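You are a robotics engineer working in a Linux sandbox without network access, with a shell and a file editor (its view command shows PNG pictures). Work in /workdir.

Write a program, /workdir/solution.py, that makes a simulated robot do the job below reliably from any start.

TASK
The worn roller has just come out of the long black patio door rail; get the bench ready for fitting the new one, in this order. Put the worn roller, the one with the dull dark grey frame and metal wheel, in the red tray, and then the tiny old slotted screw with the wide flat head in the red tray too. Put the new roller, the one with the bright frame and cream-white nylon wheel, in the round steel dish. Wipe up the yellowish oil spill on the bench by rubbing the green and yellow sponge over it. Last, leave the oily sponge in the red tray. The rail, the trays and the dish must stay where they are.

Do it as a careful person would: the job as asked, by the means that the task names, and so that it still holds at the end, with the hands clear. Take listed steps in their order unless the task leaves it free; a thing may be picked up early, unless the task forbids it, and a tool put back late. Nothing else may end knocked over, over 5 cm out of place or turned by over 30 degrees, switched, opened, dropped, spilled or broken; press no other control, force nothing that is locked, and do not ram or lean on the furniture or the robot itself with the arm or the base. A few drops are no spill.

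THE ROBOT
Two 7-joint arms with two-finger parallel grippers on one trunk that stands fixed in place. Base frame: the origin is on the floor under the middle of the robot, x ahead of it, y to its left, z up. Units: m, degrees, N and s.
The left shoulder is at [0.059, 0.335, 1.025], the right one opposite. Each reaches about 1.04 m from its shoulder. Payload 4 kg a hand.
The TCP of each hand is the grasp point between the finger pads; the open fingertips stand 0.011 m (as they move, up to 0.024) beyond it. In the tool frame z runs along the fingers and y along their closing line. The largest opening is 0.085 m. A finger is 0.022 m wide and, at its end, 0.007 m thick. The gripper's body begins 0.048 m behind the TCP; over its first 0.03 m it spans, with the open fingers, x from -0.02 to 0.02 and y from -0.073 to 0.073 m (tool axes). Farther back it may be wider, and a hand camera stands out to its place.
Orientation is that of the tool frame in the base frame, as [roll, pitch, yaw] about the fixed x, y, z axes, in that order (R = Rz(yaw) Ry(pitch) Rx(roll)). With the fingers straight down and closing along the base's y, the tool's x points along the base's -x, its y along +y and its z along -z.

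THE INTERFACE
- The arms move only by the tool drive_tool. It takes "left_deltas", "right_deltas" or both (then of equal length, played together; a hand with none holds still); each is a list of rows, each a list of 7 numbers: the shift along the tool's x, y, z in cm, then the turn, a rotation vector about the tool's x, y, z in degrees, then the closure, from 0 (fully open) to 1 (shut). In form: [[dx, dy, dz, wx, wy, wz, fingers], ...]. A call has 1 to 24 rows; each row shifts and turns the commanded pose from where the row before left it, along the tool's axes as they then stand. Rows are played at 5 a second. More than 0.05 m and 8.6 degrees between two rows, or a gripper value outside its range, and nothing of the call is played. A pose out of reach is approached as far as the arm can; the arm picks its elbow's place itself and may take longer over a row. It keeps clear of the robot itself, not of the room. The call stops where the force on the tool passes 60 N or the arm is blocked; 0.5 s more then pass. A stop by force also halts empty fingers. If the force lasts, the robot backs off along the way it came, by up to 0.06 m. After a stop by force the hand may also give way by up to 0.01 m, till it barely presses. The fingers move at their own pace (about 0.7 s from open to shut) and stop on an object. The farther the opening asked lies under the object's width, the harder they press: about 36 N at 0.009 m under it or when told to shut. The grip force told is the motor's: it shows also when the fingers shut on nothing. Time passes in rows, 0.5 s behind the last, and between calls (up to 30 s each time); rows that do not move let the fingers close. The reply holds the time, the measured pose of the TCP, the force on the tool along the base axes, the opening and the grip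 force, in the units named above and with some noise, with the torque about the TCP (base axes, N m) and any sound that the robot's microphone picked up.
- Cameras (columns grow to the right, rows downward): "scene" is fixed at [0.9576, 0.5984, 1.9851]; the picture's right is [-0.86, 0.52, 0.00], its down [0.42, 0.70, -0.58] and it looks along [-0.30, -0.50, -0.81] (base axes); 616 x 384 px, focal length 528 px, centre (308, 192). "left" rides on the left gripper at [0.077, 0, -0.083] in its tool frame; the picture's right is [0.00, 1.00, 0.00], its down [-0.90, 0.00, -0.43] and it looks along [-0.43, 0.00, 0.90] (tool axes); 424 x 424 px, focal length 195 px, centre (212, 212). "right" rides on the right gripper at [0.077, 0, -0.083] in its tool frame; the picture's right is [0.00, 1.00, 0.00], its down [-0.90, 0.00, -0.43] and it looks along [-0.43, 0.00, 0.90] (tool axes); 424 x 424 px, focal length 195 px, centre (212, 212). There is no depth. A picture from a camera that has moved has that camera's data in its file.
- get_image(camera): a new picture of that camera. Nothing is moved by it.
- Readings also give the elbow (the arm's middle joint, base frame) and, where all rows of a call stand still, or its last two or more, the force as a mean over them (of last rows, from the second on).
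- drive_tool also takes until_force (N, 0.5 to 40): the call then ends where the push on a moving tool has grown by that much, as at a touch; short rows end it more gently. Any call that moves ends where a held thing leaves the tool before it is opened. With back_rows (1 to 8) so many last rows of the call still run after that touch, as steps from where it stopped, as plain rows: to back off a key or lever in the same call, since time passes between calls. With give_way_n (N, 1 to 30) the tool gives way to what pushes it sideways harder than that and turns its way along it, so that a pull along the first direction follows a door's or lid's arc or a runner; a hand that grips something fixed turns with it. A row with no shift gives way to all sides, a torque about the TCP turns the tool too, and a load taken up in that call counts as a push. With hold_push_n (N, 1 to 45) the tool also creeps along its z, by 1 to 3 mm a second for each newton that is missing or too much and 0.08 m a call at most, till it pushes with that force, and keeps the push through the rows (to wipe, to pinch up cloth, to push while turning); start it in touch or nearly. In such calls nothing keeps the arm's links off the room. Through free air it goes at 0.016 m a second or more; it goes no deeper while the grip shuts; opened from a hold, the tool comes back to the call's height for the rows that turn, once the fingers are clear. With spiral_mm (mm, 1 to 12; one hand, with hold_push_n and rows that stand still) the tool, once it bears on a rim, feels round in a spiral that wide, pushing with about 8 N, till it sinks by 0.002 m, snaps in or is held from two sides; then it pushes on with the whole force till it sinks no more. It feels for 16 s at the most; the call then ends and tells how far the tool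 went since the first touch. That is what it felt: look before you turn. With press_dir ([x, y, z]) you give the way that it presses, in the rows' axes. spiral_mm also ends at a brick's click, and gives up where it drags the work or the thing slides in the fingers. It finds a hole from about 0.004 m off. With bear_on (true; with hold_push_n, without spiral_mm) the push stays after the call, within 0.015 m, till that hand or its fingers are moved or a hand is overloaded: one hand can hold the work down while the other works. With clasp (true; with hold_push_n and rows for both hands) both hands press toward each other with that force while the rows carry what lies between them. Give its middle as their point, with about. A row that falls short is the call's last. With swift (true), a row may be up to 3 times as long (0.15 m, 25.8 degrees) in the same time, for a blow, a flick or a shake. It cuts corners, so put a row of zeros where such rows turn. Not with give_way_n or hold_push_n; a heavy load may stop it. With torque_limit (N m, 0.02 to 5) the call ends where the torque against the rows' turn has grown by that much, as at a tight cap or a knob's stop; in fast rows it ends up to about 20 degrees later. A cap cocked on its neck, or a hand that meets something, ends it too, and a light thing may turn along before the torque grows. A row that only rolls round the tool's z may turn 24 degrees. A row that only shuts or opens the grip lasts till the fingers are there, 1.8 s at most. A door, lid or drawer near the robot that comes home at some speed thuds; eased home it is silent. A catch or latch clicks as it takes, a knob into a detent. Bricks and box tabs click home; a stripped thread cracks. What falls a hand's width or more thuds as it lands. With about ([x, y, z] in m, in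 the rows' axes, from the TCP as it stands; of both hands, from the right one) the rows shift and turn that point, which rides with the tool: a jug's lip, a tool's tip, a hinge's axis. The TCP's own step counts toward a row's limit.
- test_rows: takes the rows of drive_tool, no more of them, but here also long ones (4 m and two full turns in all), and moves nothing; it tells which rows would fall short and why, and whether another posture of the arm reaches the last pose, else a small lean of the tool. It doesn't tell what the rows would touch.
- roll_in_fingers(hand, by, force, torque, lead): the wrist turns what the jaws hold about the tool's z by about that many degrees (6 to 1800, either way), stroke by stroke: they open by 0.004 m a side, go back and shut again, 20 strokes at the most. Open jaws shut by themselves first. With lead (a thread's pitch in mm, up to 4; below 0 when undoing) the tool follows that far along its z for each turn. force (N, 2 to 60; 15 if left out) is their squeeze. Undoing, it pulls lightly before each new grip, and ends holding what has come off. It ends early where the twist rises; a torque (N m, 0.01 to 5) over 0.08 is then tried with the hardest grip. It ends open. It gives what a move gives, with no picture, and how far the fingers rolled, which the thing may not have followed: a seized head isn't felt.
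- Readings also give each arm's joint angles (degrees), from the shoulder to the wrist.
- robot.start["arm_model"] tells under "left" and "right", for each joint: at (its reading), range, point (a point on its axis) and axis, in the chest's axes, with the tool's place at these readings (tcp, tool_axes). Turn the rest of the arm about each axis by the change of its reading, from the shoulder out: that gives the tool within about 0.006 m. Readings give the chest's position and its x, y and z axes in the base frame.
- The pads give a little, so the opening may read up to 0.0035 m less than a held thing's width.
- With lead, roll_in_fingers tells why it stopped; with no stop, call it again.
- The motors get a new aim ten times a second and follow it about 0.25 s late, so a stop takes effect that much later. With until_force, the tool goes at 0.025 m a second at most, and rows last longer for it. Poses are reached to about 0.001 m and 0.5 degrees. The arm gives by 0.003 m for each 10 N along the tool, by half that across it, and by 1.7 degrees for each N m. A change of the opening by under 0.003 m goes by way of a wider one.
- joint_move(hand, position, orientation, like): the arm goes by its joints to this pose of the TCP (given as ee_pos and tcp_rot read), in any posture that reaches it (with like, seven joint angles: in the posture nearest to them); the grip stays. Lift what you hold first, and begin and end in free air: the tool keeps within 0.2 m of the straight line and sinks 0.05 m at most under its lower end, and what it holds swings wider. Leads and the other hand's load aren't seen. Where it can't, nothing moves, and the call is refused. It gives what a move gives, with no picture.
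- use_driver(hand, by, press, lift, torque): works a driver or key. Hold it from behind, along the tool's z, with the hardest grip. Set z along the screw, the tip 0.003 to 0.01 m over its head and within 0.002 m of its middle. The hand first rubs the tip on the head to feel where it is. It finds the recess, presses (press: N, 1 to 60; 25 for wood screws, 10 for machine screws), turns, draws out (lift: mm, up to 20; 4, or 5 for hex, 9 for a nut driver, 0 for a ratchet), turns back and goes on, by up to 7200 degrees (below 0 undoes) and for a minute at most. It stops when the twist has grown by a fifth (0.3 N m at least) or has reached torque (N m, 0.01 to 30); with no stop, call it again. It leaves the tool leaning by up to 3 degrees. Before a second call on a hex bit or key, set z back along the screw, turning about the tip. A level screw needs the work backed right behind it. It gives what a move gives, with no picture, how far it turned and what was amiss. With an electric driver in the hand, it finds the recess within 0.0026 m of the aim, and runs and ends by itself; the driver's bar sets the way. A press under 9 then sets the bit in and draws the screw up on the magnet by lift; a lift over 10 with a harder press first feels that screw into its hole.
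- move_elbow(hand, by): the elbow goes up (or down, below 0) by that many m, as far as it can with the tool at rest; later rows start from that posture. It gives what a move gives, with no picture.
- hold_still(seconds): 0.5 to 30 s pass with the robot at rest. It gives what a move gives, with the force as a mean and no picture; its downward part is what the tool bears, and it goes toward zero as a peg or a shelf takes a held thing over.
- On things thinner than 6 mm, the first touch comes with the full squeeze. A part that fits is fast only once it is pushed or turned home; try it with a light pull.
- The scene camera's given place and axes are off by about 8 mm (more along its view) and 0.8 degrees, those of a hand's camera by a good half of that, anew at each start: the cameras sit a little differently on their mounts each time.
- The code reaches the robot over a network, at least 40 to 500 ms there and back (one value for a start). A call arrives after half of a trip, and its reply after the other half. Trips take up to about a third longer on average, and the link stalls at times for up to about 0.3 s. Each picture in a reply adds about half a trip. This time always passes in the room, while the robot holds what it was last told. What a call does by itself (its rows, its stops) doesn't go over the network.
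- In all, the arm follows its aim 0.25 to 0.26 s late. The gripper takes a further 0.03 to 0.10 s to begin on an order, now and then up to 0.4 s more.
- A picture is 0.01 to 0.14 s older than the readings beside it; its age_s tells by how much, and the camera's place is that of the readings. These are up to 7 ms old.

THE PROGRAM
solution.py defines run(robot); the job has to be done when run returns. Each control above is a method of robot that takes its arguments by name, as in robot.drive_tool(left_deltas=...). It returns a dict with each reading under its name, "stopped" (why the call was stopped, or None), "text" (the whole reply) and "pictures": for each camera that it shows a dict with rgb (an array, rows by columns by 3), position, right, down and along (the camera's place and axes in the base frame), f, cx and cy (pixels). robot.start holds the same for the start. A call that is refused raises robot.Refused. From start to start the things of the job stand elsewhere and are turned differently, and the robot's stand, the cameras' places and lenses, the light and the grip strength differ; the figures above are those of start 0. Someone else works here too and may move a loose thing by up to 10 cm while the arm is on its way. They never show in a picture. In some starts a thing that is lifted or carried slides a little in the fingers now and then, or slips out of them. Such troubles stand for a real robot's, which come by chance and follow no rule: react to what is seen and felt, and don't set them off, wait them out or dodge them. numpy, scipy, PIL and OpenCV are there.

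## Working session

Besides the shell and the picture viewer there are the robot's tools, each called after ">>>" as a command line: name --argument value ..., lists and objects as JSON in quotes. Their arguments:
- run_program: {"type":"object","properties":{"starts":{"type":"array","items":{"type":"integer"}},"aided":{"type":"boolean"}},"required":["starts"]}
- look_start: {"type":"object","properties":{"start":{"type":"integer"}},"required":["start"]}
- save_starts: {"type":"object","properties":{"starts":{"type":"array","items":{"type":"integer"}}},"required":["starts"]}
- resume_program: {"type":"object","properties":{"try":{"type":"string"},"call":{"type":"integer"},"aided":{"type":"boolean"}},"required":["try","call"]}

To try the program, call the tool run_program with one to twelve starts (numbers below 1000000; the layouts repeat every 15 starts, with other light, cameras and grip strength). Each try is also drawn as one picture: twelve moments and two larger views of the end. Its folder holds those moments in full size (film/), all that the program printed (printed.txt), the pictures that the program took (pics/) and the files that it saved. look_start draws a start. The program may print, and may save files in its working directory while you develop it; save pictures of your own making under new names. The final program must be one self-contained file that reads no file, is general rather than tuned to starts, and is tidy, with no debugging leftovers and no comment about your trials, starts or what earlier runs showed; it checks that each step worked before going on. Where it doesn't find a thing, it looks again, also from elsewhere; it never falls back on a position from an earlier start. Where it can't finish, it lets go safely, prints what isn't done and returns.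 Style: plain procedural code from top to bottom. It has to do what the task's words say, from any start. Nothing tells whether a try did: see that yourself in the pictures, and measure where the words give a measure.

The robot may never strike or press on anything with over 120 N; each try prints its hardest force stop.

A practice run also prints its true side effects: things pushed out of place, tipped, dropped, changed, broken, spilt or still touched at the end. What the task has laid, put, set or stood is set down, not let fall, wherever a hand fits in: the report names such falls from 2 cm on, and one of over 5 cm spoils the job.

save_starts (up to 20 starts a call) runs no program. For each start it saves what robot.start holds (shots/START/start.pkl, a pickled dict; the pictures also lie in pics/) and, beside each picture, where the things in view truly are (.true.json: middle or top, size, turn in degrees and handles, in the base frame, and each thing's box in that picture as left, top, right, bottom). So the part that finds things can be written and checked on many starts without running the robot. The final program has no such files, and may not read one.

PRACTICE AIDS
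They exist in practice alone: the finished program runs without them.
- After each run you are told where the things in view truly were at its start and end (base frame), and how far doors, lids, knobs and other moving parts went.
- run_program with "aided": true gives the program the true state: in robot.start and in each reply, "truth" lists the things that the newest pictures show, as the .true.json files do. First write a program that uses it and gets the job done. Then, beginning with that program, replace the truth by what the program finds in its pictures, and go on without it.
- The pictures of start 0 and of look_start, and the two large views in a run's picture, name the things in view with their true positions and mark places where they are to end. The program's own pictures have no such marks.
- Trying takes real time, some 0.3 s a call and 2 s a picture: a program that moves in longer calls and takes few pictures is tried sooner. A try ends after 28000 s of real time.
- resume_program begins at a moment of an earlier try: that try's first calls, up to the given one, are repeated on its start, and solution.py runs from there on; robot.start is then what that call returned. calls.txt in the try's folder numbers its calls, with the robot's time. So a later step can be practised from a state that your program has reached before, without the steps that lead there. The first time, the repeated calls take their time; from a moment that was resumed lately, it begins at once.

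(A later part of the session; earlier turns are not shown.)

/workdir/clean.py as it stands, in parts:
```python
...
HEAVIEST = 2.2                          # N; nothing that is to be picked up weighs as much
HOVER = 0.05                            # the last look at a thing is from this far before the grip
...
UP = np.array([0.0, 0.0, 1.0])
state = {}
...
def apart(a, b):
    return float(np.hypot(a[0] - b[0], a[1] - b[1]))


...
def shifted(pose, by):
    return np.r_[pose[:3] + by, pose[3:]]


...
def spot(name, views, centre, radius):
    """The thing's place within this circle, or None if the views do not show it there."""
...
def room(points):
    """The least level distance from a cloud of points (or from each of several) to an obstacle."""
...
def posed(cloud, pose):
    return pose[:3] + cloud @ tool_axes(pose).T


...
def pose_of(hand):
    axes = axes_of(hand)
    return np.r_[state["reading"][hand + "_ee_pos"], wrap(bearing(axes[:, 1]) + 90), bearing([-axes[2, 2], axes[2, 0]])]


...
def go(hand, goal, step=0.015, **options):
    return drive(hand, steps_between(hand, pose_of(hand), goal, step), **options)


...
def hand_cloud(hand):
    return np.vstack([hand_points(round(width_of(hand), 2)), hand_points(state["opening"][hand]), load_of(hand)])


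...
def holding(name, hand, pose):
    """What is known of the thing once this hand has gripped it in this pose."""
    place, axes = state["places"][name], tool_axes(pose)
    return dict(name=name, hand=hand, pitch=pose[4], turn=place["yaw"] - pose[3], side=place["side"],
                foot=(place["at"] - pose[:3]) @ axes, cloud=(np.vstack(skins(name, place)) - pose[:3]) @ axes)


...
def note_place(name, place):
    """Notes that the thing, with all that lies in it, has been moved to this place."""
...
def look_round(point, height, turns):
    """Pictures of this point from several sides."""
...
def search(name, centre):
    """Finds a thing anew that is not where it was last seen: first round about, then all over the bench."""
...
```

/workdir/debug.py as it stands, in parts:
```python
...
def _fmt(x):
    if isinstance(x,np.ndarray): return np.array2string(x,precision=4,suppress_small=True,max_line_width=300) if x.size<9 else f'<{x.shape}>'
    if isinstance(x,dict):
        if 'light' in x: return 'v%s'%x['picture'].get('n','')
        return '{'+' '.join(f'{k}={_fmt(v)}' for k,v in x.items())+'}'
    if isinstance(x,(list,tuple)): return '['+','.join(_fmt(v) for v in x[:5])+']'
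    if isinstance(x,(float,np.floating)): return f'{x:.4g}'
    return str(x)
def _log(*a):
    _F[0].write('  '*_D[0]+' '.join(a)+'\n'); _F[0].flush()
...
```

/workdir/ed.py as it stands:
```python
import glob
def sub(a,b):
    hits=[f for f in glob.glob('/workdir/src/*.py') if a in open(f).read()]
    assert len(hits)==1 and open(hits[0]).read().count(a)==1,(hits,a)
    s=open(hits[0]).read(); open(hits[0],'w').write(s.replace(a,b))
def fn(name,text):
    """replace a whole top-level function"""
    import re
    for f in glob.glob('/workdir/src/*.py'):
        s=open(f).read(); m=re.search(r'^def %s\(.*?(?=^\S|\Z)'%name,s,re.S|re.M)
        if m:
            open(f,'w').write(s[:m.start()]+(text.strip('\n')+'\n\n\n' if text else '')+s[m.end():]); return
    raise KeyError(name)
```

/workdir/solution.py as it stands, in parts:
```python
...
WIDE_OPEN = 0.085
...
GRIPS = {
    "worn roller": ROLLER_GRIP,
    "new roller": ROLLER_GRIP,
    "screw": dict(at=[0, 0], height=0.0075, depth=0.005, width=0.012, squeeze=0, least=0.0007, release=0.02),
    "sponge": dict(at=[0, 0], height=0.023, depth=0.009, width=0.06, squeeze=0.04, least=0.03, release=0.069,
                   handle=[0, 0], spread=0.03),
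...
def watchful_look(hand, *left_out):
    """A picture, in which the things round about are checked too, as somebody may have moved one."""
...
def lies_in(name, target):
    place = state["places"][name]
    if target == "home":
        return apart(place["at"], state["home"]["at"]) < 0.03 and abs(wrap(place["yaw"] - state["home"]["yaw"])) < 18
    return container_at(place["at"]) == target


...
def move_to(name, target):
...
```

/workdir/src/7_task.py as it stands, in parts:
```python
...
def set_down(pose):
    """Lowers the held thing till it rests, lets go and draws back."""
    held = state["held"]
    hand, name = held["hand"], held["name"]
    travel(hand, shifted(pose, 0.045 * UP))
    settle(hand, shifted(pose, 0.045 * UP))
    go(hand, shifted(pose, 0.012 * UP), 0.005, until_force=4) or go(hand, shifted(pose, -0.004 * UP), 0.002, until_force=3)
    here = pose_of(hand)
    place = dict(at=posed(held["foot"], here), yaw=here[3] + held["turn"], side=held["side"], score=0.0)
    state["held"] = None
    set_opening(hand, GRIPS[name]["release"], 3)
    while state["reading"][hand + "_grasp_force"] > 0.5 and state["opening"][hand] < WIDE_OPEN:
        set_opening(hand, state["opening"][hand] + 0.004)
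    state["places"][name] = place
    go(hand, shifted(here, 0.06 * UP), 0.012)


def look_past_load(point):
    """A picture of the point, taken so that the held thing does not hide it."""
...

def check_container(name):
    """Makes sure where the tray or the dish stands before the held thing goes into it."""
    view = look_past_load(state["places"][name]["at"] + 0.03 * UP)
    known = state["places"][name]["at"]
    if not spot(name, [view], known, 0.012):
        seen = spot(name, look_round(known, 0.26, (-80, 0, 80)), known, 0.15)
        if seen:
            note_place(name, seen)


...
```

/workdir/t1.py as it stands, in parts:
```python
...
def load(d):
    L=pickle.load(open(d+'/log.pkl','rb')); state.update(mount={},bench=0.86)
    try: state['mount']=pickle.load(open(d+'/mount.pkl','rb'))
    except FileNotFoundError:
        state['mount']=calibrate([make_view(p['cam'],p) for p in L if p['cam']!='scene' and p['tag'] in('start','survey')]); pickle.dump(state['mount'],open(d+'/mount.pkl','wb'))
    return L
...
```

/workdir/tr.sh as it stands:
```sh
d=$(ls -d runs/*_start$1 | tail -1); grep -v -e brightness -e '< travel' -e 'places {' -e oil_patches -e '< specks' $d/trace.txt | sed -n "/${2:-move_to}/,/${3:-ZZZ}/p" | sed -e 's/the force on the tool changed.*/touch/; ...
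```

```bash
cd /workdir; cat > trk.py <<'E'
import sys,glob,pickle,numpy as np
d=sorted(glob.glob(f'/workdir/runs/*_start{sys.argv[1]}'))[-1]
last={}
for p in pickle.load(open(d+'/dbg.pkl','rb'))['pics']:
    o=[]
    for t in p['truth'] or []:
        if any(w in t['name'] for w in('wheel','latch','chuck','collar','switch','trigger')): continue
        c=np.r_[t['centre'],t.get('yaw',0)/2000,t.get('tilt',0)/2000]; l=last.setdefault(t['name'],c)
        if np.linalg.norm(c-l)>0.0015: o.append(f"{t['name']} {t['centre']} {t.get('yaw')} t{t.get('tilt')}"); last[t['name']]=c
    if o: print('v%d #%d'%(p['n'],p['call']),'; '.join(o))
E
python trk.py 138; python trk.py 140; sh tr.sh 138 'pick_up sponge' 'rub' | grep -v spot; sh tr.sh 140 'pic v19' 'pic v20' | grep -v spot;  sh tr.sh 140 'pic v28' 'pic v29' | grep -v spot
```

```text
v3 #11 new hollow rivet [0.856, 0.018, 0.866] -172.0 t90; new hollow rivet [0.891, 0.014, 0.866] -160.0 t90
v4 #13 new hollow rivet [0.856, 0.018, 0.866] -172.0 t90; new hollow rivet [0.873, -0.005, 0.866] 166.0 t90; new hollow rivet [0.891, 0.014, 0.866] -160.0 t90
v5 #15 new hollow rivet [0.856, 0.018, 0.866] -172.0 t90
v8 #22 new hollow rivet [0.891, 0.014, 0.866] -160.0 t90; new hollow rivet [0.873, -0.005, 0.866] 166.0 t90
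v9 #24 new hollow rivet [0.856, 0.018, 0.866] -172.0 t90; new hollow rivet [0.873, -0.005, 0.866] 166.0 t90; new hollow rivet [0.891, 0.014, 0.866] -160.0 t90
v12 #33 new hollow rivet [0.856, 0.018, 0.866] -172.0 t90
v13 #44 worn door roller [0.718, 0.227, 0.943] -71.0 t1; new hollow rivet [0.891, 0.014, 0.866] -160.0 t90; new hollow rivet [0.873, -0.005, 0.866] 166.0 t90
v14 #52 worn door roller [0.731, 0.124, 0.871] -45.0 t0; new hollow rivet [0.856, 0.018, 0.866] -172.0 t90; new hollow rivet [0.873, -0.005, 0.866] 166.0 t90; new hollow rivet [0.891, 0.014, 0.866] -160.0 t90
v15 #54 new hollow rivet [0.856, 0.018, 0.866] -172.0 t90; new hollow rivet [0.873, -0.005, 0.866] 166.0 t90
v16 #56 new hollow rivet [0.856, 0.018, 0.866] -172.0 t90; new hollow rivet [0.873, -0.005, 0.866] 166.0 t90
v17 #58 new hollow rivet [0.856, 0.018, 0.866] -172.0 t90; new hollow rivet [0.873, -0.005, 0.866] 166.0 t90
v18 #60 new hollow rivet [0.856, 0.018, 0.866] -172.0 t90; new hollow rivet [0.873, -0.005, 0.866] 166.0 t90
v19 #73 old slotted screw [0.692, 0.238, 0.943] 0.0 t3; new hollow rivet [0.856, 0.018, 0.866] -172.0 t90; new hollow rivet [0.891, 0.014, 0.866] -160.0 t90; new hollow rivet [0.873, -0.005, 0.866] 166.0 t90
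v20 #82 old slotted screw [0.768, 0.15, 0.872] 60.0 t0; new hollow rivet [0.856, 0.018, 0.866] -172.0 t90; new hollow rivet [0.891, 0.014, 0.866] -160.0 t90; new hollow rivet [0.873, -0.005, 0.866] 166.0 t90
v21 #85 new hollow rivet [0.856, 0.018, 0.866] -172.0 t90; new hollow rivet [0.873, -0.005, 0.866] 166.0 t90
v22 #87 new hollow rivet [0.856, 0.018, 0.866] -172.0 t90; new hollow rivet [0.873, -0.005, 0.866] 166.0 t90
v23 #98 new nylon roller [0.556, -0.287, 0.941] -60.0 t1
v24 #106 new nylon roller [0.586, -0.331, 0.871] 0.0 t0
v25 #109 new hollow rivet [0.856, 0.018, 0.866] -172.0 t90; new hollow rivet [0.873, -0.005, 0.866] 166.0 t90; new hollow rivet [0.891, 0.014, 0.866] -160.0 t90
v26 #111 new hollow rivet [0.856, 0.018, 0.866] -172.0 t90; new hollow rivet [0.873, -0.005, 0.866] 166.0 t90; new hollow rivet [0.891, 0.014, 0.866] -160.0 t90
v27 #127 worn door roller [0.731, 0.129, 0.871] -43.0 t0; red scrap tray [0.728, 0.176, 0.875] -87.0 t0; old slotted screw [0.767, 0.158, 0.872] 63.0 t0; sponge [0.545, 0.073, 0.948] None tNone; old hollow rivet [0.77, 0.128, 0.866] -87.0 t90; new hollow rivet [0.856, 0.018, 0.866] -172.0 t90; new hollow rivet [0.873, -0.005, 0.866] 166.0 t90
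v28 #129 sponge [0.63, 0.269, 0.947] None tNone; new hollow rivet [0.856, 0.018, 0.866] -172.0 t90
v29 #138 old slotted screw [0.763, 0.113, 0.872] 133.0 t180; sponge [0.729, 0.192, 0.88] None tNone; new hollow rivet [0.891, 0.014, 0.866] -160.0 t90; new hollow rivet [0.873, -0.005, 0.866] 166.0 t90
v30 #140 new hollow rivet [0.856, 0.018, 0.866] -172.0 t90; new hollow rivet [0.891, 0.014, 0.866] -160.0 t90; new hollow rivet [0.873, -0.005, 0.866] 166.0 t90
v31 #141 new hollow rivet [0.856, 0.018, 0.866] -172.0 t90; new hollow rivet [0.891, 0.014, 0.866] -160.0 t90; new hollow rivet [0.873, -0.005, 0.866] 166.0 t90
v3 #11 new hollow rivet [0.891, 0.014, 0.866] -160.0 t90; new hollow rivet [0.856, 0.018, 0.866] -172.0 t90
v4 #13 new hollow rivet [0.873, -0.005, 0.866] 166.0 t90; new hollow rivet [0.891, 0.014, 0.866] -160.0 t90
v7 #20 new hollow rivet [0.856, 0.018, 0.866] -172.0 t90; new hollow rivet [0.891, 0.014, 0.866] -160.0 t90
v8 #22 new hollow rivet [0.856, 0.018, 0.866] -172.0 t90; new hollow rivet [0.891, 0.014, 0.866] -160.0 t90; new hollow rivet [0.873, -0.005, 0.866] 166.0 t90
v9 #24 new hollow rivet [0.856, 0.018, 0.866] -172.0 t90; new hollow rivet [0.873, -0.005, 0.866] 166.0 t90; new hollow rivet [0.891, 0.014, 0.866] -160.0 t90
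v10 #26 new hollow rivet [0.856, 0.018, 0.866] -172.0 t90
v13 #44 worn door roller [0.719, 0.229, 0.941] -71.0 t0; new hollow rivet [0.891, 0.014, 0.866] -160.0 t90
v14 #52 worn door roller [0.717, 0.148, 0.871] 0.0 t0; new hollow rivet [0.856, 0.018, 0.866] -172.0 t90; new hollow rivet [0.873, -0.005, 0.866] 166.0 t90; new hollow rivet [0.891, 0.014, 0.866] -160.0 t90
v16 #56 new hollow rivet [0.856, 0.018, 0.866] -172.0 t90
v19 #72 old slotted screw [0.662, 0.21, 0.94] 152.0 t3; new hollow rivet [0.891, 0.014, 0.866] -160.0 t90; new hollow rivet [0.873, -0.005, 0.866] 166.0 t90
v20 #80 worn door roller [0.717, 0.155, 0.871] -6.0 t0; red scrap tray [0.729, 0.174, 0.875] -89.0 t0; old slotted screw [0.766, 0.157, 0.872] -177.0 t0; old hollow rivet [0.77, 0.127, 0.866] -89.0 t90; new hollow rivet [0.856, 0.018, 0.866] -172.0 t90; new hollow rivet [0.891, 0.014, 0.866] -160.0 t90; new hollow rivet [0.873, -0.005, 0.866] 166.0 t90
v21 #83 new hollow rivet [0.856, 0.018, 0.866] -172.0 t90; new hollow rivet [0.891, 0.014, 0.866] -160.0 t90
v22 #85 new hollow rivet [0.873, -0.005, 0.866] 166.0 t90; new hollow rivet [0.856, 0.018, 0.866] -172.0 t90; new hollow rivet [0.891, 0.014, 0.866] -160.0 t90
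v23 #96 new nylon roller [0.506, -0.307, 0.937] -8.0 t0
v24 #104 new nylon roller [0.598, -0.317, 0.871] -1.0 t0
v27 #125 sponge [0.578, 0.004, 0.947] None tNone; new hollow rivet [0.856, 0.018, 0.866] -172.0 t90
v28 #127 sponge [0.645, 0.222, 0.944] None tNone
v29 #135 worn door roller [0.712, 0.147, 0.871] -16.0 t0; red scrap tray [0.728, 0.172, 0.875] -89.0 t0; old slotted screw [0.766, 0.13, 0.868] -165.0 t79; sponge [0.729, 0.197, 0.886] None tNone; old hollow rivet [0.771, 0.104, 0.866] -83.0 t90; new hollow rivet [0.891, 0.014, 0.866] -160.0 t90; new hollow rivet [0.873, -0.005, 0.866] 166.0 t90
v30 #137 new hollow rivet [0.856, 0.018, 0.866] -172.0 t90; new hollow rivet [0.891, 0.014, 0.866] -160.0 t90; new hollow rivet [0.873, -0.005, 0.866] 166.0 t90
v31 #138 new hollow rivet [0.856, 0.018, 0.866] -172.0 t90; new hollow rivet [0.891, 0.014, 0.866] -160.0 t90; new hollow rivet [0.873, -0.005, 0.866] 166.0 t90
> pick_up sponge red tray
 < plan_grip sponge red tray => {hand=left pose=[ 0.7691 0.027 0.8949 269.9632 44. ] opening=0.085 way=[0.0004 0.6947 0.7193] cost=47.93 goal=red tray} 
 #107 right 10 t 237.4 [0.3592, -0.4558, 1.1645] F [-0.1, 0.0, 0.1] w 0.0853 g 0.1 
 #108 left 18 t 241.9 [0.7583, 0.0854, 0.9859] F [0.4, -0.1, 0.0] w 0.0853 g 0.0 
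 #109 pic v25 left
 < plan_grip sponge red tray => {hand=left pose=[ 0.769 0.026 0.8949 270.0108 44. ] opening=0.085 way=[-0.0001 0.6947 0.7193] cost=39.87 goal=red tray} 
 #110 left 3 t 245.2 [0.7712, 0.0604, 0.9311] F [0.0, 0.2, 0.1] w 0.0853 g 0.0 
 #111 pic v26 left
 < plan_grip sponge red tray => {hand=left pose=[ 0.7702 0.0249 0.8939 268.6883 52. ] opening=0.085 way=[0.018 0.7878 0.6157] cost=44.22 goal=red tray} 
 > close_on sponge {hand=left pose=[ 0.7702 0.0249 0.8939 268.6883 52. ] opening=0.085 way=[0.018 0.7878 0.6157] cost=44.22 goal=red tray}
 #112 left 3 t 248.9 [0.771, 0.0658, 0.9246] F [0.2, -0.1, 0.2] w 0.0853 g 0.1 
 #113 left 7 uf=5 t 251.0 [0.7691, 0.0408, 0.9062] F [0.1, 0.5, -0.1] w 0.0853 g 0.0 
 #114 left 1 uf=6 t 251.8 [0.7708, 0.041, 0.9064] F [-0.8, 0.4, -1.0] w 0.0853 g 0.2 
 #115 left 6 uf=4 t 253.6 [0.7708, 0.0253, 0.8933] F [0.2, -1.0, 0.0] w 0.0853 g 0.0 
 #116 left 6 t 256.3 [0.7707, 0.0257, 0.8962] F [1.0, 0.9, 3.9] w 0.0417 g 6.0 
 > lift sponge left [0.018 0.7878 0.6157]
 #117 left 3 t 257.5 [0.7705, 0.0363, 0.9062] F [-0.6, -0.1, -0.5] w 0.041 g 5.3 
 #118 hold_ left 0 t 259.1 [0.7709, 0.0371, 0.9062] F [-0.5, -1.2, -0.4] w 0.041 g 5.8 
 #119 left 4 t 260.5 [0.7721, 0.0657, 0.9303] F [-0.4, 0.3, -0.7] w 0.041 g 5.7 
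 < lift => True (26.3s)
 < close_on => True (56.0s)
< pick_up => red tray (84.0s)
> rub <(793, 3)>
 #72 pic v19 left
 < check_container => None (7.9s)
 > set_down [ 0.7625 0.1535 0.8903 360.0053 10.0001]
 #73 left 6 t 165.7 [0.7632, 0.1546, 0.9356] F [1.0, -0.5, 0.7] w 0.0118 g 35.0 
 #74 left 1 uf=6 t 166.4 [0.7621, 0.1539, 0.9363] F [-0.3, -0.6, -0.1] w 0.0118 g 34.6 
 #75 left 7 uf=4 t 168.3 [0.7616, 0.1514, 0.9017] F [1.2, -0.4, -0.2] w 0.0118 g 35.0 
 #76 left 8 uf=3 t 170.5 [0.7619, 0.1539, 0.89] F [-0.2, -0.4, 2.0] w 0.0118 g 34.2 
 #77 left 5 t 172.7 [0.7617, 0.1529, 0.8895] F [-1.0, -0.5, 2.7] w 0.02 g 0.0 
 #78 left 6 t 174.4 [0.7633, 0.1551, 0.9483] F [-0.7, 0.1, 0.4] w 0.02 g 0.1 
 < set_down => None (21.1s)
 < deliver => None (29.5s)
 > look_after screw
 #79 left 3 t 176.1 [0.7627, 0.155, 0.9476] F [0.2, -0.2, 0.0] w 0.0848 g 0.1 
 #80 pic v20 left
 #127 pic v28 left
 < check_container => None (17.8s)
 > set_down [ 0.7256 0.1941 0.9024 360.0053 24.2003]
 #128 left 5 t 279.8 [0.7267, 0.193, 0.9494] F [0.0, 0.8, 0.5] w 0.0413 g 5.0 
 #129 left 1 uf=6 t 280.5 [0.726, 0.1941, 0.9478] F [0.3, 0.0, -0.2] w 0.0413 g 5.1 
 #130 left 7 uf=4 t 282.4 [0.7259, 0.1935, 0.9147] F [0.1, 0.1, 2.9] w 0.0413 g 4.7 
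 #131 left 9 uf=3 t 284.5 [0.725, 0.1945, 0.9073] F [1.2, 0.9, 3.0] w 0.0413 g 5.1  row 8 : touch
 #132 left 5 t 287.1 [0.7246, 0.1943, 0.906] F [-0.6, -0.4, 1.3] w 0.069 g 0.0 
 #133 left 6 t 288.8 [0.7254, 0.1942, 0.968] F [0.4, 0.3, 0.1] w 0.069 g 0.0 
 < set_down => None (48.3s)
 < deliver => None (66.5s)
 > look_after sponge
 #134 left 3 t 290.1 [0.7254, 0.194, 0.9681] F [0.3, -0.9, 0.2] w 0.085 g 0.1 
 #135 pic v29 left
```

```bash
cd /workdir; sed -i "s/in('wheel',/in('new hollow','wheel',/" trk.py; sh tr.sh 138 'pic v28' 'job' | cut -c1-150 | grep -v 'blue tray' | head -24; cat > t13.py <<'E'
# error of single-view tray fits in check_container, against truth
import glob,pickle,re,numpy as np
for d in sorted(glob.glob('/workdir/runs/02[78]*')):
    P=pickle.load(open(d+'/dbg.pkl','rb'))['pics']; o=[]
    for l in open(d+'/trace.txt'):
        m=re.search(r'spot red tray \[v(\d+)\] \[(.*?)\] 0.012 => {at=\[(.*?)\]',l)
        if m:
            t=[t for t in P[int(m[1])]['truth'] if t['name']=='red scrap tray'][0]['centre']
            k,s=(np.array(m[i].split(),float)-t for i in(2,3)); o.append('k%s s%s'%(np.round(k[:2]*1000).astype(int),np.round(s[:2]*1000).astype(int)))
    print(d[-3:],' | '.join(o[:4]))
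E
python t13.py
```

```text
 #129 pic v28 left
 < spot red tray [v28] [0.73 0.1685 0.8595] 0.008 => {at=[0.7256 0.1779 0.8595] score=0.4267 yaw=92.42} 
 < spot worn roller [v28] [0.729 0.123 0.8635] 0.008 => {at=[0.7298 0.129 0.8635] score=0.3427 yaw=-43.63} 
 < spot red tray [v28] [0.73 0.1685 0.8595] 0.012 => {at=[0.7256 0.1779 0.8595] score=0.4267 yaw=92.41} 
 < check_container => None (16.5s)
 > set_down [ 0.7232 0.1909 0.9002 359.9135 52.0011]
 #130 left 7 t 290.4 [0.723, 0.1906, 0.9466] F [0.5, 1.1, -0.3] w 0.041 g 5.2 
 #131 left 1 uf=6 t 291.2 [0.7229, 0.1909, 0.9438] F [-0.7, 0.9, -0.5] w 0.041 g 4.8 
 #132 left 1 uf=6 t 292.0 [0.723, 0.1915, 0.9459] F [0.0, 0.3, -0.3] w 0.041 g 4.7 
 #133 left 7 uf=4 t 294.0 [0.7232, 0.192, 0.9111] F [0.0, -0.9, -0.5] w 0.041 g 5.3 
 #134 left 8 uf=3 t 296.2 [0.723, 0.1913, 0.9025] F [0.1, -0.2, 2.2] w 0.041 g 5.7  row 8 : touch
 #135 left 5 t 298.4 [0.7223, 0.1911, 0.9016] F [-0.7, 0.4, 0.1] w 0.0698 g 0.1 
 #136 left 6 t 300.3 [0.7227, 0.1913, 0.9629] F [0.4, 0.0, 0.1] w 0.0698 g 0.0 
 < set_down => None (54.7s)
 < deliver => None (71.7s)
 > look_after sponge
 #137 left 3 t 301.7 [0.7226, 0.1908, 0.9628] F [-0.3, -0.4, 1.4] w 0.0853 g 0.1 
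 #138 pic v29 left
 < spot red tray [v29] [0.73 0.1685 0.8595] 0.008 => {at=[0.7271 0.1751 0.8595] score=0.4171 yaw=92.87} 
 < spot worn roller [v29] [0.729 0.123 0.8635] 0.008 => None 
 < spot worn roller [v29] [0.729 0.123 0.8635] 0.12 => None 
 < spot sponge [v29] [0.7299 0.1908 0.8658] 0.035 => {at=[0.7265 0.1925 0.8635] score=0.4179 yaw=-177.9} 
 < look_after => None (3.6s)
< move_to => None (75.4s)
121 k[-1 -1] s[-2  1] | k[-1 -1] s[-1 -1] | k[-1 -1] s[-3  0]
127 k[ 0 -1] s[0 0] | k[ 0 -1] s[ 0 -2] | k[ 0 -1] s[ 0 -2]
128 k[1 0] s[-1  1] | k[1 0] s[-1  1] | k[1 0] s[-1  1]
129 k[1 1] s[-1 -1] | k[1 1] s[1 0] | k[1 1] s[-1 -1]
130 k[-1  0] s[1 1] | k[-2  0] s[0 1] | k[-2  0] s[-2  1]
131 k[1 0] s[ 1 -1] | k[1 0] s[0 1] | k[1 1] s[-1  2]
132 k[-1  0] s[-1 -1] | k[-1  0] s[-1 -1] | k[-1  0] s[-1 -1]
133 k[0 0] s[0 1]
134 k[1 0] s[1 1] | k[1 0] s[ 1 -1] | k[1 0] s[-1 -1] | k[1 0] s[ 1 -1]
130 k[1 0] s[1 1] | k[1 0] s[1 1] | k[1 0] s[-3 -1]
133 k[0 0] s[0 1] | k[0 0] s[0 1] | k[ 0 -1] s[-2  0]
135 k[ 0 -1] s[-1  0] | k[ 0 -1] s[-1  0] | k[ 0 -2] s[-2  1]
136 k[1 1] s[0 1] | k[1 1] s[1 1] | k[1 1] s[0 1]
137 k[ 0 -1] s[0 0] | k[ 0 -1] s[0 0] | k[ 0 -1] s[0 1]
138 k[ 0 -2] s[-2  0] | k[ 0 -2] s[-2 -1] | k[ 2 -7] s[-2  2]
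139 k[0 0] s[ 0 -1] | k[0 0] s[ 0 -1] | k[0 0] s[-2 -1]
140 k[ 2 -1] s[ 0 -2] | k[ 2 -1] s[ 2 -2] | k[ 3 -5] s[ 1 -2]
141 k[1 0] s[0 1] | k[1 0] s[1 1] | k[1 0] s[-1  1]
142 k[2 1] s[0 0] | k[2 1] s[0 0] | k[2 1] s[0 0]
```

```bash
cd /workdir; python - <<'E'
from ed import *
fn('lift','''
def lift(name, hand, way_in):
    """Lifts what the fingers hold, unless it proves too heavy to be the thing. Returns whether it did."""
    gripped = pose_of(hand)
    state["held"] = holding(name, hand, gripped)
    place = state["places"].pop(name)
    cloud = posed(hand_cloud(hand), gripped) + 0.003 * UP
    way = max((UP, (UP + way_in) / 2, way_in),
              key=lambda way: min(0.008, *(room(cloud + part * HOVER * way) for part in (0.25, 0.5, 0.75, 1))))
    go(hand, shifted(gripped, 0.003 * UP + 0.015 * way), 0.006)
    if np.linalg.norm(state["robot"].hold_still(seconds=1.0)[hand + "_wrist_force"]) < HEAVIEST:
        go(hand, shifted(gripped, 0.003 * UP + HOVER * way), 0.01)
        return True
    state["held"], state["places"][name] = None, place
    go(hand, gripped, 0.004, until_force=8)
    return False
''')
fn('check_container','''
def check_container(name):
    """Makes sure where the tray or the dish stands before the held thing goes into it."""
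    view = look_past_load(state["places"][name]["at"] + 0.03 * UP)
    known = state["places"][name]["at"]
    seen = spot(name, [view], known, 0.012) or spot(name, look_round(known, 0.26, (-80, 0, 80)), known, 0.15)
    if seen and apart(seen["at"], known) > 0.0035:
        note_place(name, seen)
''')
sub('''    go(hand, shifted(pose, 0.012 * UP), 0.005, until_force=4) or go(hand, shifted(pose, -0.004 * UP), 0.002, until_force=3)
    here = pose_of(hand)
''','''    if not go(hand, shifted(pose, 0.012 * UP), 0.005, until_force=4):
        go(hand, shifted(pose, -0.004 * UP), 0.002, until_force=3)
    here = pose_of(hand)
    if state["reading"][hand + "_wrist_force"][2] > 1.2:
        go(hand, shifted(here, 0.001 * UP))
''')
E
grep -h -A1 'left [0-9]* uf=3\|right [0-9]* uf=3' runs/028*/trace.txt | grep -v '^--' | sed 's/x/x/' | head -0
python - <<'E'
import glob,re
# force at touch-down and after opening, per thing
for d in sorted(glob.glob('/workdir/runs/028*')):
    L=open(d+'/trace.txt').read().split('\n'); o=[]
    for i,l in enumerate(L):
        if '> set_down' in l:
            z=float(re.search(r'\[\s*(\S+)\s+(\S+)\s+(\S+)',l)[3])
            for j in range(i,i+9):
                if 'until_force=3' in L[j]:
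                    a,b=[re.search(r'\[\S+ \S+ (\S+)\] F \[\S+ \S+ (\S+)\]',L[k]).groups() for k in(j,j+1)]
                    o.append('%+.1f/%s>%+.1f/%s'%((float(a[0])-z)*1000,a[1],(float(b[0])-z)*1000,b[1])); break
    print(d[-3:],'  '.join(o[:7]))
E
```

```text
130 +0.4/1.3>+0.2/0.5  +0.2/1.1>+0.0/0.8  +0.1/0.7>+0.1/0.7  +2.0/1.5>+1.0/-0.2
133 +1.4/0.0>+1.9/1.2  -0.1/0.3>+0.1/0.3  +6.0/0.2>+6.0/0.2  +6.3/0.9>+6.5/-0.1  -0.4/0.7>-0.5/0.0  +0.3/0.3>+0.8/-0.1  +2.9/2.4>+2.1/0.5
135 -0.2/0.8>-0.4/-0.3  -0.1/-0.1>-0.2/-0.2  -0.1/0.4>-0.1/-0.5  +3.8/2.5>+2.9/0.4
136 +0.3/0.0>+0.3/0.3  +0.0/-0.5>-0.1/-0.1  +0.0/0.9>-0.1/0.1  +2.7/2.5>+2.2/0.0
137 +0.3/0.7>+0.3/0.5  -1.0/0.5>-0.9/0.4  -0.1/0.1>-0.2/0.0  +3.6/2.0>+2.6/-0.1
138 +0.2/0.3>+0.2/0.5  +0.1/0.2>-0.1/0.2  +0.0/0.2>+0.0/-1.0  +2.3/2.2>+1.4/0.1
139 +0.1/0.2>-0.3/0.0  -0.4/0.5>-0.4/0.3  +0.2/0.1>+0.1/0.0  +0.1/1.2>+0.1/0.3  +2.4/1.8>+2.0/-0.1
140 +3.1/0.6>+2.9/-1.5  -0.3/2.0>-0.8/2.7  +0.0/0.3>-0.1/0.3  +4.9/3.0>+3.6/1.3
141 +0.5/0.3>+0.4/0.1  +0.0/0.6>-0.6/0.2  +0.0/0.4>-0.1/-0.1  +1.4/-0.3>+1.5/0.2  +0.0/0.4>-0.1/0.0  +0.2/1.0>+0.2/-0.2  +2.5/1.8>+2.3/0.8
142 +0.5/1.2>+0.3/0.3  +0.0/0.3>-0.3/-0.5  -0.1/0.1>-0.3/0.0  +2.8/1.6>+2.4/-0.3
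```

```bash
cd /workdir; python - <<'E'
from ed import *
fn('check_all','''
def check_all():
    """A last look into the tray and the dish; what has come out meanwhile goes back in."""
    places = state["places"]
    for target, names in (("dish", ("new roller",)), ("red tray", ("worn roller", "screw", "sponge"))):
        look_round(places[target]["at"], 0.26, (0,))
        view = watchful_look(state["working"])
        if "screw" in names:
            places["screw"] = spot("screw", [view], places["screw"]["at"], 0.06) or places["screw"]
        for name in names:
            if not lies_in(name, target):
                move_to(name, target)
''')
E
cat > droptest.py <<'E'

# ---- test: lets each thing fall once, at a random moment of a carry
_rng=np.random.default_rng(); _dropped=set(); _play=play
def play(hand,rows,**o):
    held=state['held']
    if held and held['hand']==hand and not o and len(rows)>4 and held['name'] not in _dropped and _rng.random()<0.45:
        _dropped.add(held['name']); k=int(_rng.integers(2,len(rows)))
        _play(hand,rows[:k]); _log('DROP',held['name'],_fmt(posed(held['foot'],pose_of(hand))))
        state['robot'].drive_tool(**{hand+'_deltas':[[0.]*6+[float(max(0,1-(GRIPS[held['name']]['release']+0.006)/WIDE_OPEN))]]*2})
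        rows=rows[k:]+[np.zeros(6)]*3
    return _play(hand,rows[:24],**o)
_run2=run
def run(robot):
    _dropped.clear(); _run2(robot)
E
cat src/*.py debug.py droptest.py > solution.py; python -c "import solution"
```

```text
(no output)
```

>>> run_program --starts '[138,140,143,144,146]' --aided true

```text
start 138: the program ran to its end; ended at 236 s after 96 calls; force stops 0; side effects: sponge was laid on the spill, not wiped over it; worn door roller was let fall 4 cm into its place; picture: runs/029_start138/film.png
truly, at the start (base frame, m): worn door roller middle [0.518, 0.083, 0.918], turned -70.0 degrees; red scrap tray middle [0.73, 0.17, 0.875], turned -90.0 degrees; old slotted screw middle [0.562, 0.016, 0.868], turned 0.0 degrees; new nylon roller middle [0.592, -0.17, 0.867], turned -60.0 degrees; parts dish middle [0.58, -0.338, 0.882], turned -19.0 degrees; sponge middle [0.77, 0.02, 0.876]; worn wheel at the rail's vice end middle [0.502, 0.099, 0.918], turned to 0.0 degrees (shut 0.0, open 360.0); nylon roller wheel middle [0.574, -0.157, 0.867], turned to -0.0 degrees (shut 0.0, open 360.0); driver chuck middle [0.503, -0.428, 0.885], turned to -0.0 degrees (shut 0.0, open 360.0); deck board offcut middle [0.538, 0.234, 0.872], turned -90.0 degrees; torque collar middle [0.502, -0.456, 0.885], turned to 80.0 degrees (shut 0.0, open 240.0); direction switch middle [0.469, -0.506, 0.885], slid to 0.014 (shut 0.0, open 0.014); driver trigger middle [0.539, -0.494, 0.885], slid to -0.0 (shut 0.0, open 0.008); cordless driver middle [0.549, -0.52, 0.885], turned 86.0 degrees
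truly, at the end (base frame, m): worn door roller middle [0.552, 0.115, 0.92], turned -76.0 degrees; red scrap tray middle [0.73, 0.17, 0.875], turned -90.0 degrees; old slotted screw middle [0.562, 0.016, 0.868], turned 0.0 degrees; new nylon roller middle [0.592, -0.17, 0.867], turned -60.0 degrees; parts dish middle [0.58, -0.338, 0.882], turned -19.0 degrees; sponge middle [0.77, 0.02, 0.876]; direction switch middle [0.469, -0.506, 0.885], slid to 0.014 (shut 0.0, open 0.014); torque collar middle [0.502, -0.456, 0.885], turned to 80.0 degrees (shut 0.0, open 240.0); driver chuck middle [0.503, -0.428, 0.885], turned to -0.0 degrees (shut 0.0, open 360.0); patio door rail middle [0.529, 0.47, 0.898], turned -90.0 degrees; cordless driver middle [0.549, -0.52, 0.885], turned 86.0 degrees; driver trigger middle [0.539, -0.494, 0.885], slid to -0.0 (shut 0.0, open 0.008); orange front battery latch middle [0.643, -0.498, 0.885], turned to -0.0 degrees (shut 0.0, open 7.0); orange-latched battery middle [0.633, -0.526, 0.885], turned 86.0 degrees; deck board offcut middle [0.538, 0.234, 0.872], turned -90.0 degrees; worn wheel at the rail's vice end middle [0.537, 0.133, 0.917], turned to -1.0 degrees (shut 0.0, open 360.0)
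truly, parts that move: worn wheel at the rail's vice end turns from 0 (shut) to 360 (open) degrees: 0 at the start, -1 to 0.3 on the way, -1 at the end; nylon roller wheel turns from 0 (shut) to 360 (open) degrees: -0 at the start, -0 to -0 on the way, -0 at the end; driver chuck turns from 0 (shut) to 360 (open) degrees: -0 at the start, -0 to -0 on the way, -0 at the end; torque collar turns from 0 (shut) to 240 (open) degrees: 80 at the start, 80 to 80 on the way, 80 at the end; direction switch slides from 0 (shut) to 14 (open) mm: 14 at the start, 14 to 14 on the way, 14 at the end; driver trigger slides from 0 (shut) to 8 (open) mm: -0 at the start, -0 to -0 on the way, -0 at the end; orange front battery latch turns from 0 (shut) to 7 (open) degrees: -0 at the start, -0 to -0 on the way, -0 at the end; pliers handle turns from 0 (shut) to 26 (open) degrees: 11 at the start, 11 to 11 on the way, 11 at the end
The worn roller slipped out of the fingers.
Stopped: the worn roller is nowhere to be seen. Not done: worn roller into the red tray; screw into the red tray; new roller into the dish; wiping up the oil; sponge into the red tray; the last check.

start 140: the program ran to its end; ended at 432 s after 217 calls; force stops 0; side effects: roller nylon was dropped, not set down; new nylon roller was let fall 6 cm into its place; picture: runs/029_start140/film.png
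truly, at the start (base frame, m): worn door roller middle [0.518, 0.083, 0.918], turned -70.0 degrees; red scrap tray middle [0.73, 0.17, 0.875], turned -90.0 degrees; old slotted screw middle [0.511, -0.137, 0.868], turned 152.0 degrees; new nylon roller middle [0.874, -0.165, 0.867], turned -8.0 degrees; parts dish middle [0.585, -0.323, 0.882], turned -93.0 degrees; sponge middle [0.623, -0.157, 0.876]; worn wheel at the rail's vice end middle [0.502, 0.099, 0.918], turned to 0.0 degrees (shut 0.0, open 360.0); deck board offcut middle [0.538, 0.234, 0.872], turned -90.0 degrees; driver chuck middle [0.503, -0.428, 0.885], turned to -0.0 degrees (shut 0.0, open 360.0); torque collar middle [0.502, -0.456, 0.885], turned to 80.0 degrees (shut 0.0, open 240.0); direction switch middle [0.469, -0.506, 0.885], slid to 0.014 (shut 0.0, open 0.014); patio door rail middle [0.529, 0.47, 0.898], turned -90.0 degrees; driver trigger middle [0.539, -0.494, 0.885], slid to -0.0 (shut 0.0, open 0.008); cordless driver middle [0.549, -0.52, 0.885], turned 86.0 degrees; orange front battery latch middle [0.643, -0.498, 0.885], turned to -0.0 degrees (shut 0.0, open 7.0)
truly, at the end (base frame, m): worn door roller middle [0.709, 0.134, 0.871], turned 180.0 degrees; red scrap tray middle [0.73, 0.17, 0.875], turned -90.0 degrees; old slotted screw middle [0.761, 0.149, 0.872], turned 137.0 degrees; new nylon roller middle [0.587, -0.318, 0.871], turned 26.0 degrees; parts dish middle [0.585, -0.323, 0.882], turned -93.0 degrees; sponge middle [0.732, 0.194, 0.88]; direction switch middle [0.469, -0.506, 0.885], slid to 0.014 (shut 0.0, open 0.014); patio door rail middle [0.529, 0.47, 0.898], turned -90.0 degrees; torque collar middle [0.502, -0.456, 0.885], turned to 80.0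 degrees (shut 0.0, open 240.0); driver chuck middle [0.503, -0.428, 0.885], turned to -0.0 degrees (shut 0.0, open 360.0); cordless driver middle [0.549, -0.52, 0.885], turned 86.0 degrees; driver trigger middle [0.539, -0.494, 0.885], slid to -0.0 (shut 0.0, open 0.008); nylon roller wheel middle [0.572, -0.336, 0.871], turned to -15.2 degrees (shut 0.0, open 360.0); orange front battery latch middle [0.643, -0.498, 0.885], turned to -0.0 degrees (shut 0.0, open 7.0); orange-latched battery middle [0.633, -0.526, 0.885], turned 86.0 degrees; deck board offcut middle [0.538, 0.234, 0.872], turned -90.0 degrees
truly, parts that move: worn wheel at the rail's vice end turns from 0 (shut) to 360 (open) degrees: 0 at the start, 0 to 7.4 on the way, 7.2 at the end; driver chuck turns from 0 (shut) to 360 (open) degrees: -0 at the start, -0 to -0 on the way, -0 at the end; torque collar turns from 0 (shut) to 240 (open) degrees: 80 at the start, 80 to 80 on the way, 80 at the end; direction switch slides from 0 (shut) to 14 (open) mm: 14 at the start, 14 to 14 on the way, 14 at the end; driver trigger slides from 0 (shut) to 8 (open) mm: -0 at the start, -0 to -0 on the way, -0 at the end; orange front battery latch turns from 0 (shut) to 7 (open) degrees: -0 at the start, -0 to -0 on the way, -0 at the end; nylon roller wheel turns from 0 (shut) to 360 (open) degrees: -0 at the start, -15.2 to 2.1 on the way, -15.2 at the end; pliers handle turns from 0 (shut) to 26 (open) degrees: 11 at the start, 11 to 11 on the way, 11 at the end
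The worn roller slipped out of the fingers.
The screw slipped out of the fingers.
The new roller slipped out of the fingers.
The sponge slipped out of the fingers.
The job is done.

start 143: the program ran to its end; ended at 1162 s after 563 calls; force stops 0; side effects: roller near was dropped, not set down; screw near was dropped, not set down; sponge was laid on the spill, not wiped over it; worn door roller was let fall 6 cm into its place; old slotted screw was let fall 7 cm into its place; picture: runs/029_start143/film.png
truly, at the start (base frame, m): worn door roller middle [0.518, 0.183, 0.918], turned -70.0 degrees; red scrap tray middle [0.73, 0.27, 0.875], turned -90.0 degrees; old slotted screw middle [0.492, -0.033, 0.868], turned -114.0 degrees; new nylon roller middle [0.803, -0.297, 0.867], turned 128.0 degrees; parts dish middle [0.552, -0.183, 0.882], turned 133.0 degrees; sponge middle [0.77, 0.12, 0.876]; worn wheel at the rail's vice end middle [0.502, 0.199, 0.918], turned to 0.0 degrees (shut 0.0, open 360.0); deck board offcut middle [0.538, 0.334, 0.872], turned -90.0 degrees; driver chuck middle [0.503, -0.329, 0.885], turned to -0.0 degrees (shut 0.0, open 360.0); torque collar middle [0.501, -0.356, 0.885], turned to 80.0 degrees (shut 0.0, open 240.0); direction switch middle [0.469, -0.406, 0.885], slid to 0.014 (shut 0.0, open 0.014); driver trigger middle [0.539, -0.394, 0.885], slid to -0.0 (shut 0.0, open 0.008); cordless driver middle [0.549, -0.42, 0.885], turned 86.0 degrees; orange front battery latch middle [0.643, -0.398, 0.885], turned to -0.0 degrees (shut 0.0, open 7.0); orange-latched battery middle [0.633, -0.426, 0.885], turned 86.0 degrees
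truly, at the end (base frame, m): worn door roller middle [0.732, 0.301, 0.871], turned -40.0 degrees; red scrap tray middle [0.73, 0.27, 0.875], turned -90.0 degrees; old slotted screw middle [0.659, 0.294, 0.864], turned -15.0 degrees; new nylon roller middle [0.803, -0.297, 0.867], turned 128.0 degrees; parts dish middle [0.552, -0.183, 0.882], turned 133.0 degrees; sponge middle [0.77, 0.12, 0.876]; direction switch middle [0.469, -0.406, 0.885], slid to 0.014 (shut 0.0, open 0.014); cordless driver middle [0.549, -0.42, 0.885], turned 86.0 degrees; torque collar middle [0.501, -0.356, 0.885], turned to 80.0 degrees (shut 0.0, open 240.0); patio door rail middle [0.529, 0.57, 0.898], turned -90.0 degrees; driver trigger middle [0.539, -0.394, 0.885], slid to -0.0 (shut 0.0, open 0.008); driver chuck middle [0.503, -0.329, 0.885], turned to -0.0 degrees (shut 0.0, open 360.0); deck board offcut middle [0.538, 0.334, 0.872], turned -90.0 degrees; orange-latched battery middle [0.633, -0.426, 0.885], turned 86.0 degrees
truly, parts that move: worn wheel at the rail's vice end turns from 0 (shut) to 360 (open) degrees: 0 at the start, 0 to 2.3 on the way, 2.3 at the end; driver chuck turns from 0 (shut) to 360 (open) degrees: -0 at the start, -0 to -0 on the way, -0 at the end; torque collar turns from 0 (shut) to 240 (open) degrees: 80 at the start, 80 to 80 on the way, 80 at the end; direction switch slides from 0 (shut) to 14 (open) mm: 14 at the start, 14 to 14 on the way, 14 at the end; driver trigger slides from 0 (shut) to 8 (open) mm: -0 at the start, -0 to -0 on the way, -0 at the end; orange front battery latch turns from 0 (shut) to 7 (open) degrees: -0 at the start, -0 to -0 on the way, -0 at the end; nylon roller wheel turns from 0 (shut) to 360 (open) degrees: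 -0 at the start, -0 to -0 on the way, -0 at the end; pliers handle turns from 0 (shut) to 26 (open) degrees: 11 at the start, 11 to 11 on the way, 11 at the end
The worn roller slipped out of the fingers.
The screw slipped out of the fingers.
The screwdriver slipped out of the fingers.
Stopped: the screw is nowhere to be seen or cannot be got at. Not done: screw into the red tray; new roller into the dish; wiping up the oil; sponge into the red tray; the last check.

start 144: the program ran to its end; ended at 416 s after 198 calls; force stops 0; side effects: screw near was dropped, not set down; old slotted screw was let fall 5 cm into its place; picture: runs/029_start144/film.png
truly, at the start (base frame, m): worn door roller middle [0.518, 0.133, 0.918], turned -70.0 degrees; red scrap tray middle [0.73, 0.22, 0.875], turned -90.0 degrees; old slotted screw middle [0.484, 0.103, 0.868], turned -33.0 degrees; new nylon roller middle [0.746, -0.341, 0.867], turned 75.0 degrees; parts dish middle [0.575, -0.204, 0.882], turned 33.0 degrees; sponge middle [0.881, -0.054, 0.876]; worn wheel at the rail's vice end middle [0.502, 0.149, 0.918], turned to 0.0 degrees (shut 0.0, open 360.0); driver chuck middle [0.503, -0.378, 0.885], turned to -0.0 degrees (shut 0.0, open 360.0); torque collar middle [0.502, -0.406, 0.885], turned to 80.0 degrees (shut 0.0, open 240.0); direction switch middle [0.469, -0.456, 0.885], slid to 0.014 (shut 0.0, open 0.014); driver trigger middle [0.539, -0.444, 0.885], slid to -0.0 (shut 0.0, open 0.008); deck board offcut middle [0.538, 0.284, 0.872], turned -90.0 degrees; cordless driver middle [0.549, -0.47, 0.885], turned 86.0 degrees; orange front battery latch middle [0.643, -0.448, 0.885], turned to -0.0 degrees (shut 0.0,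 open 7.0); orange-latched battery middle [0.633, -0.476, 0.885], turned 86.0 degrees; nylon roller wheel middle [0.749, -0.364, 0.867], turned to -0.0 degrees (shut 0.0, open 360.0)
truly, at the end (base frame, m): worn door roller middle [0.719, 0.199, 0.871], turned 2.0 degrees; red scrap tray middle [0.73, 0.22, 0.875], turned -90.0 degrees; old slotted screw middle [0.762, 0.204, 0.868], turned -96.0 degrees; new nylon roller middle [0.582, -0.197, 0.871], turned 0.0 degrees; parts dish middle [0.575, -0.204, 0.882], turned 33.0 degrees; sponge middle [0.729, 0.248, 0.88]; direction switch middle [0.469, -0.456, 0.885], slid to 0.014 (shut 0.0, open 0.014); torque collar middle [0.502, -0.406, 0.885], turned to 80.0 degrees (shut 0.0, open 240.0); patio door rail middle [0.529, 0.52, 0.898], turned -90.0 degrees; driver chuck middle [0.503, -0.378, 0.885], turned to -0.0 degrees (shut 0.0, open 360.0); cordless driver middle [0.549, -0.47, 0.885], turned 86.0 degrees; driver trigger middle [0.539, -0.444, 0.885], slid to -0.0 (shut 0.0, open 0.008); deck board offcut middle [0.538, 0.284, 0.872], turned -90.0 degrees; orange-latched battery middle [0.633, -0.476, 0.885], turned 86.0 degrees; orange front battery latch middle [0.643, -0.448, 0.885], turned to -0.0 degrees (shut 0.0, open 7.0); nylon roller wheel middle [0.561, -0.206, 0.871], turned to -23.0 degrees (shut 0.0, open 360.0)
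truly, parts that move: worn wheel at the rail's vice end turns from 0 (shut) to 360 (open) degrees: 0 at the start, -7.8 to 0.9 on the way, -6.8 at the end; driver chuck turns from 0 (shut) to 360 (open) degrees: -0 at the start, -0 to -0 on the way, -0 at the end; torque collar turns from 0 (shut) to 240 (open) degrees: 80 at the start, 80 to 80 on the way, 80 at the end; direction switch slides from 0 (shut) to 14 (open) mm: 14 at the start, 14 to 14 on the way, 14 at the end; driver trigger slides from 0 (shut) to 8 (open) mm: -0 at the start, -0 to -0 on the way, -0 at the end; orange front battery latch turns from 0 (shut) to 7 (open) degrees: -0 at the start, -0 to -0 on the way, -0 at the end; nylon roller wheel turns from 0 (shut) to 360 (open) degrees: -0 at the start, -23.7 to 0.1 on the way, -23 at the end; pliers handle turns from 0 (shut) to 26 (open) degrees: 11 at the start, 11 to 11 on the way, 11 at the end
The worn roller slipped out of the fingers.
The screw slipped out of the fingers.
The new roller slipped out of the fingers.
The job is done.

start 146: the program ran to its end; ended at 269 s after 96 calls; force stops 0; side effects: roller near was dropped, not set down; sponge was laid on the spill, not wiped over it; worn door roller was let fall 6 cm into its place; picture: runs/029_start146/film.png
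truly, at the start (base frame, m): worn door roller middle [0.468, 0.083, 0.918], turned -70.0 degrees; red scrap tray middle [0.68, 0.17, 0.875], turned -90.0 degrees; new nylon roller middle [0.792, -0.32, 0.867], turned -15.0 degrees; parts dish middle [0.458, -0.217, 0.882], turned -169.0 degrees; sponge middle [0.739, -0.121, 0.876]; worn wheel at the rail's vice end middle [0.452, 0.099, 0.918], turned to 0.0 degrees (shut 0.0, open 360.0); deck board offcut middle [0.488, 0.234, 0.872], turned -90.0 degrees; driver chuck middle [0.453, -0.429, 0.885], turned to -0.0 degrees (shut 0.0, open 360.0); torque collar middle [0.451, -0.456, 0.885], turned to 80.0 degrees (shut 0.0, open 240.0); driver trigger middle [0.489, -0.494, 0.885], slid to -0.0 (shut 0.0, open 0.008); direction switch middle [0.419, -0.506, 0.885], slid to 0.014 (shut 0.0, open 0.014); cordless driver middle [0.499, -0.52, 0.885], turned 86.0 degrees; orange front battery latch middle [0.593, -0.498, 0.885], turned to -0.0 degrees (shut 0.0, open 7.0)
truly, at the end (base frame, m): worn door roller middle [0.572, 0.107, 0.874], turned 174.0 degrees; red scrap tray middle [0.68, 0.17, 0.875], turned -90.0 degrees; old slotted screw middle [0.577, -0.126, 0.868], turned -169.0 degrees; new nylon roller middle [0.792, -0.32, 0.867], turned -15.0 degrees; parts dish middle [0.458, -0.217, 0.882], turned -169.0 degrees; sponge middle [0.739, -0.121, 0.876]; direction switch middle [0.419, -0.506, 0.885], slid to 0.014 (shut 0.0, open 0.014); torque collar middle [0.451, -0.456, 0.885], turned to 80.0 degrees (shut 0.0, open 240.0); patio door rail middle [0.479, 0.47, 0.898], turned -90.0 degrees; driver chuck middle [0.453, -0.429, 0.885], turned to -0.0 degrees (shut 0.0, open 360.0); cordless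 driver middle [0.499, -0.52, 0.885], turned 86.0 degrees; driver trigger middle [0.489, -0.494, 0.885], slid to -0.0 (shut 0.0, open 0.008); orange front battery latch middle [0.593, -0.498, 0.885], turned to -0.0 degrees (shut 0.0, open 7.0); orange-latched battery middle [0.583, -0.526, 0.885], turned 86.0 degrees; deck board offcut middle [0.488, 0.234, 0.872], turned -90.0 degrees
truly, parts that move: worn wheel at the rail's vice end turns from 0 (shut) to 360 (open) degrees: 0 at the start, -1.1 to 1.6 on the way, -1.1 at the end; driver chuck turns from 0 (shut) to 360 (open) degrees: -0 at the start, -0 to -0 on the way, -0 at the end; torque collar turns from 0 (shut) to 240 (open) degrees: 80 at the start, 80 to 80 on the way, 80 at the end; driver trigger slides from 0 (shut) to 8 (open) mm: -0 at the start, -0 to -0 on the way, -0 at the end; direction switch slides from 0 (shut) to 14 (open) mm: 14 at the start, 14 to 14 on the way, 14 at the end; orange front battery latch turns from 0 (shut) to 7 (open) degrees: -0 at the start, -0 to -0 on the way, -0 at the end; nylon roller wheel turns from 0 (shut) to 360 (open) degrees: -0 at the start, -0 to -0 on the way, -0 at the end; pliers handle turns from 0 (shut) to 26 (open) degrees: 11 at the start, 11 to 11 on the way, 11 at the end
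The worn roller slipped out of the fingers.
Stopped: the worn roller is nowhere to be seen. Not done: worn roller into the red tray; screw into the red tray; new roller into the dish; wiping up the oil; sponge into the red tray; the last check.
```

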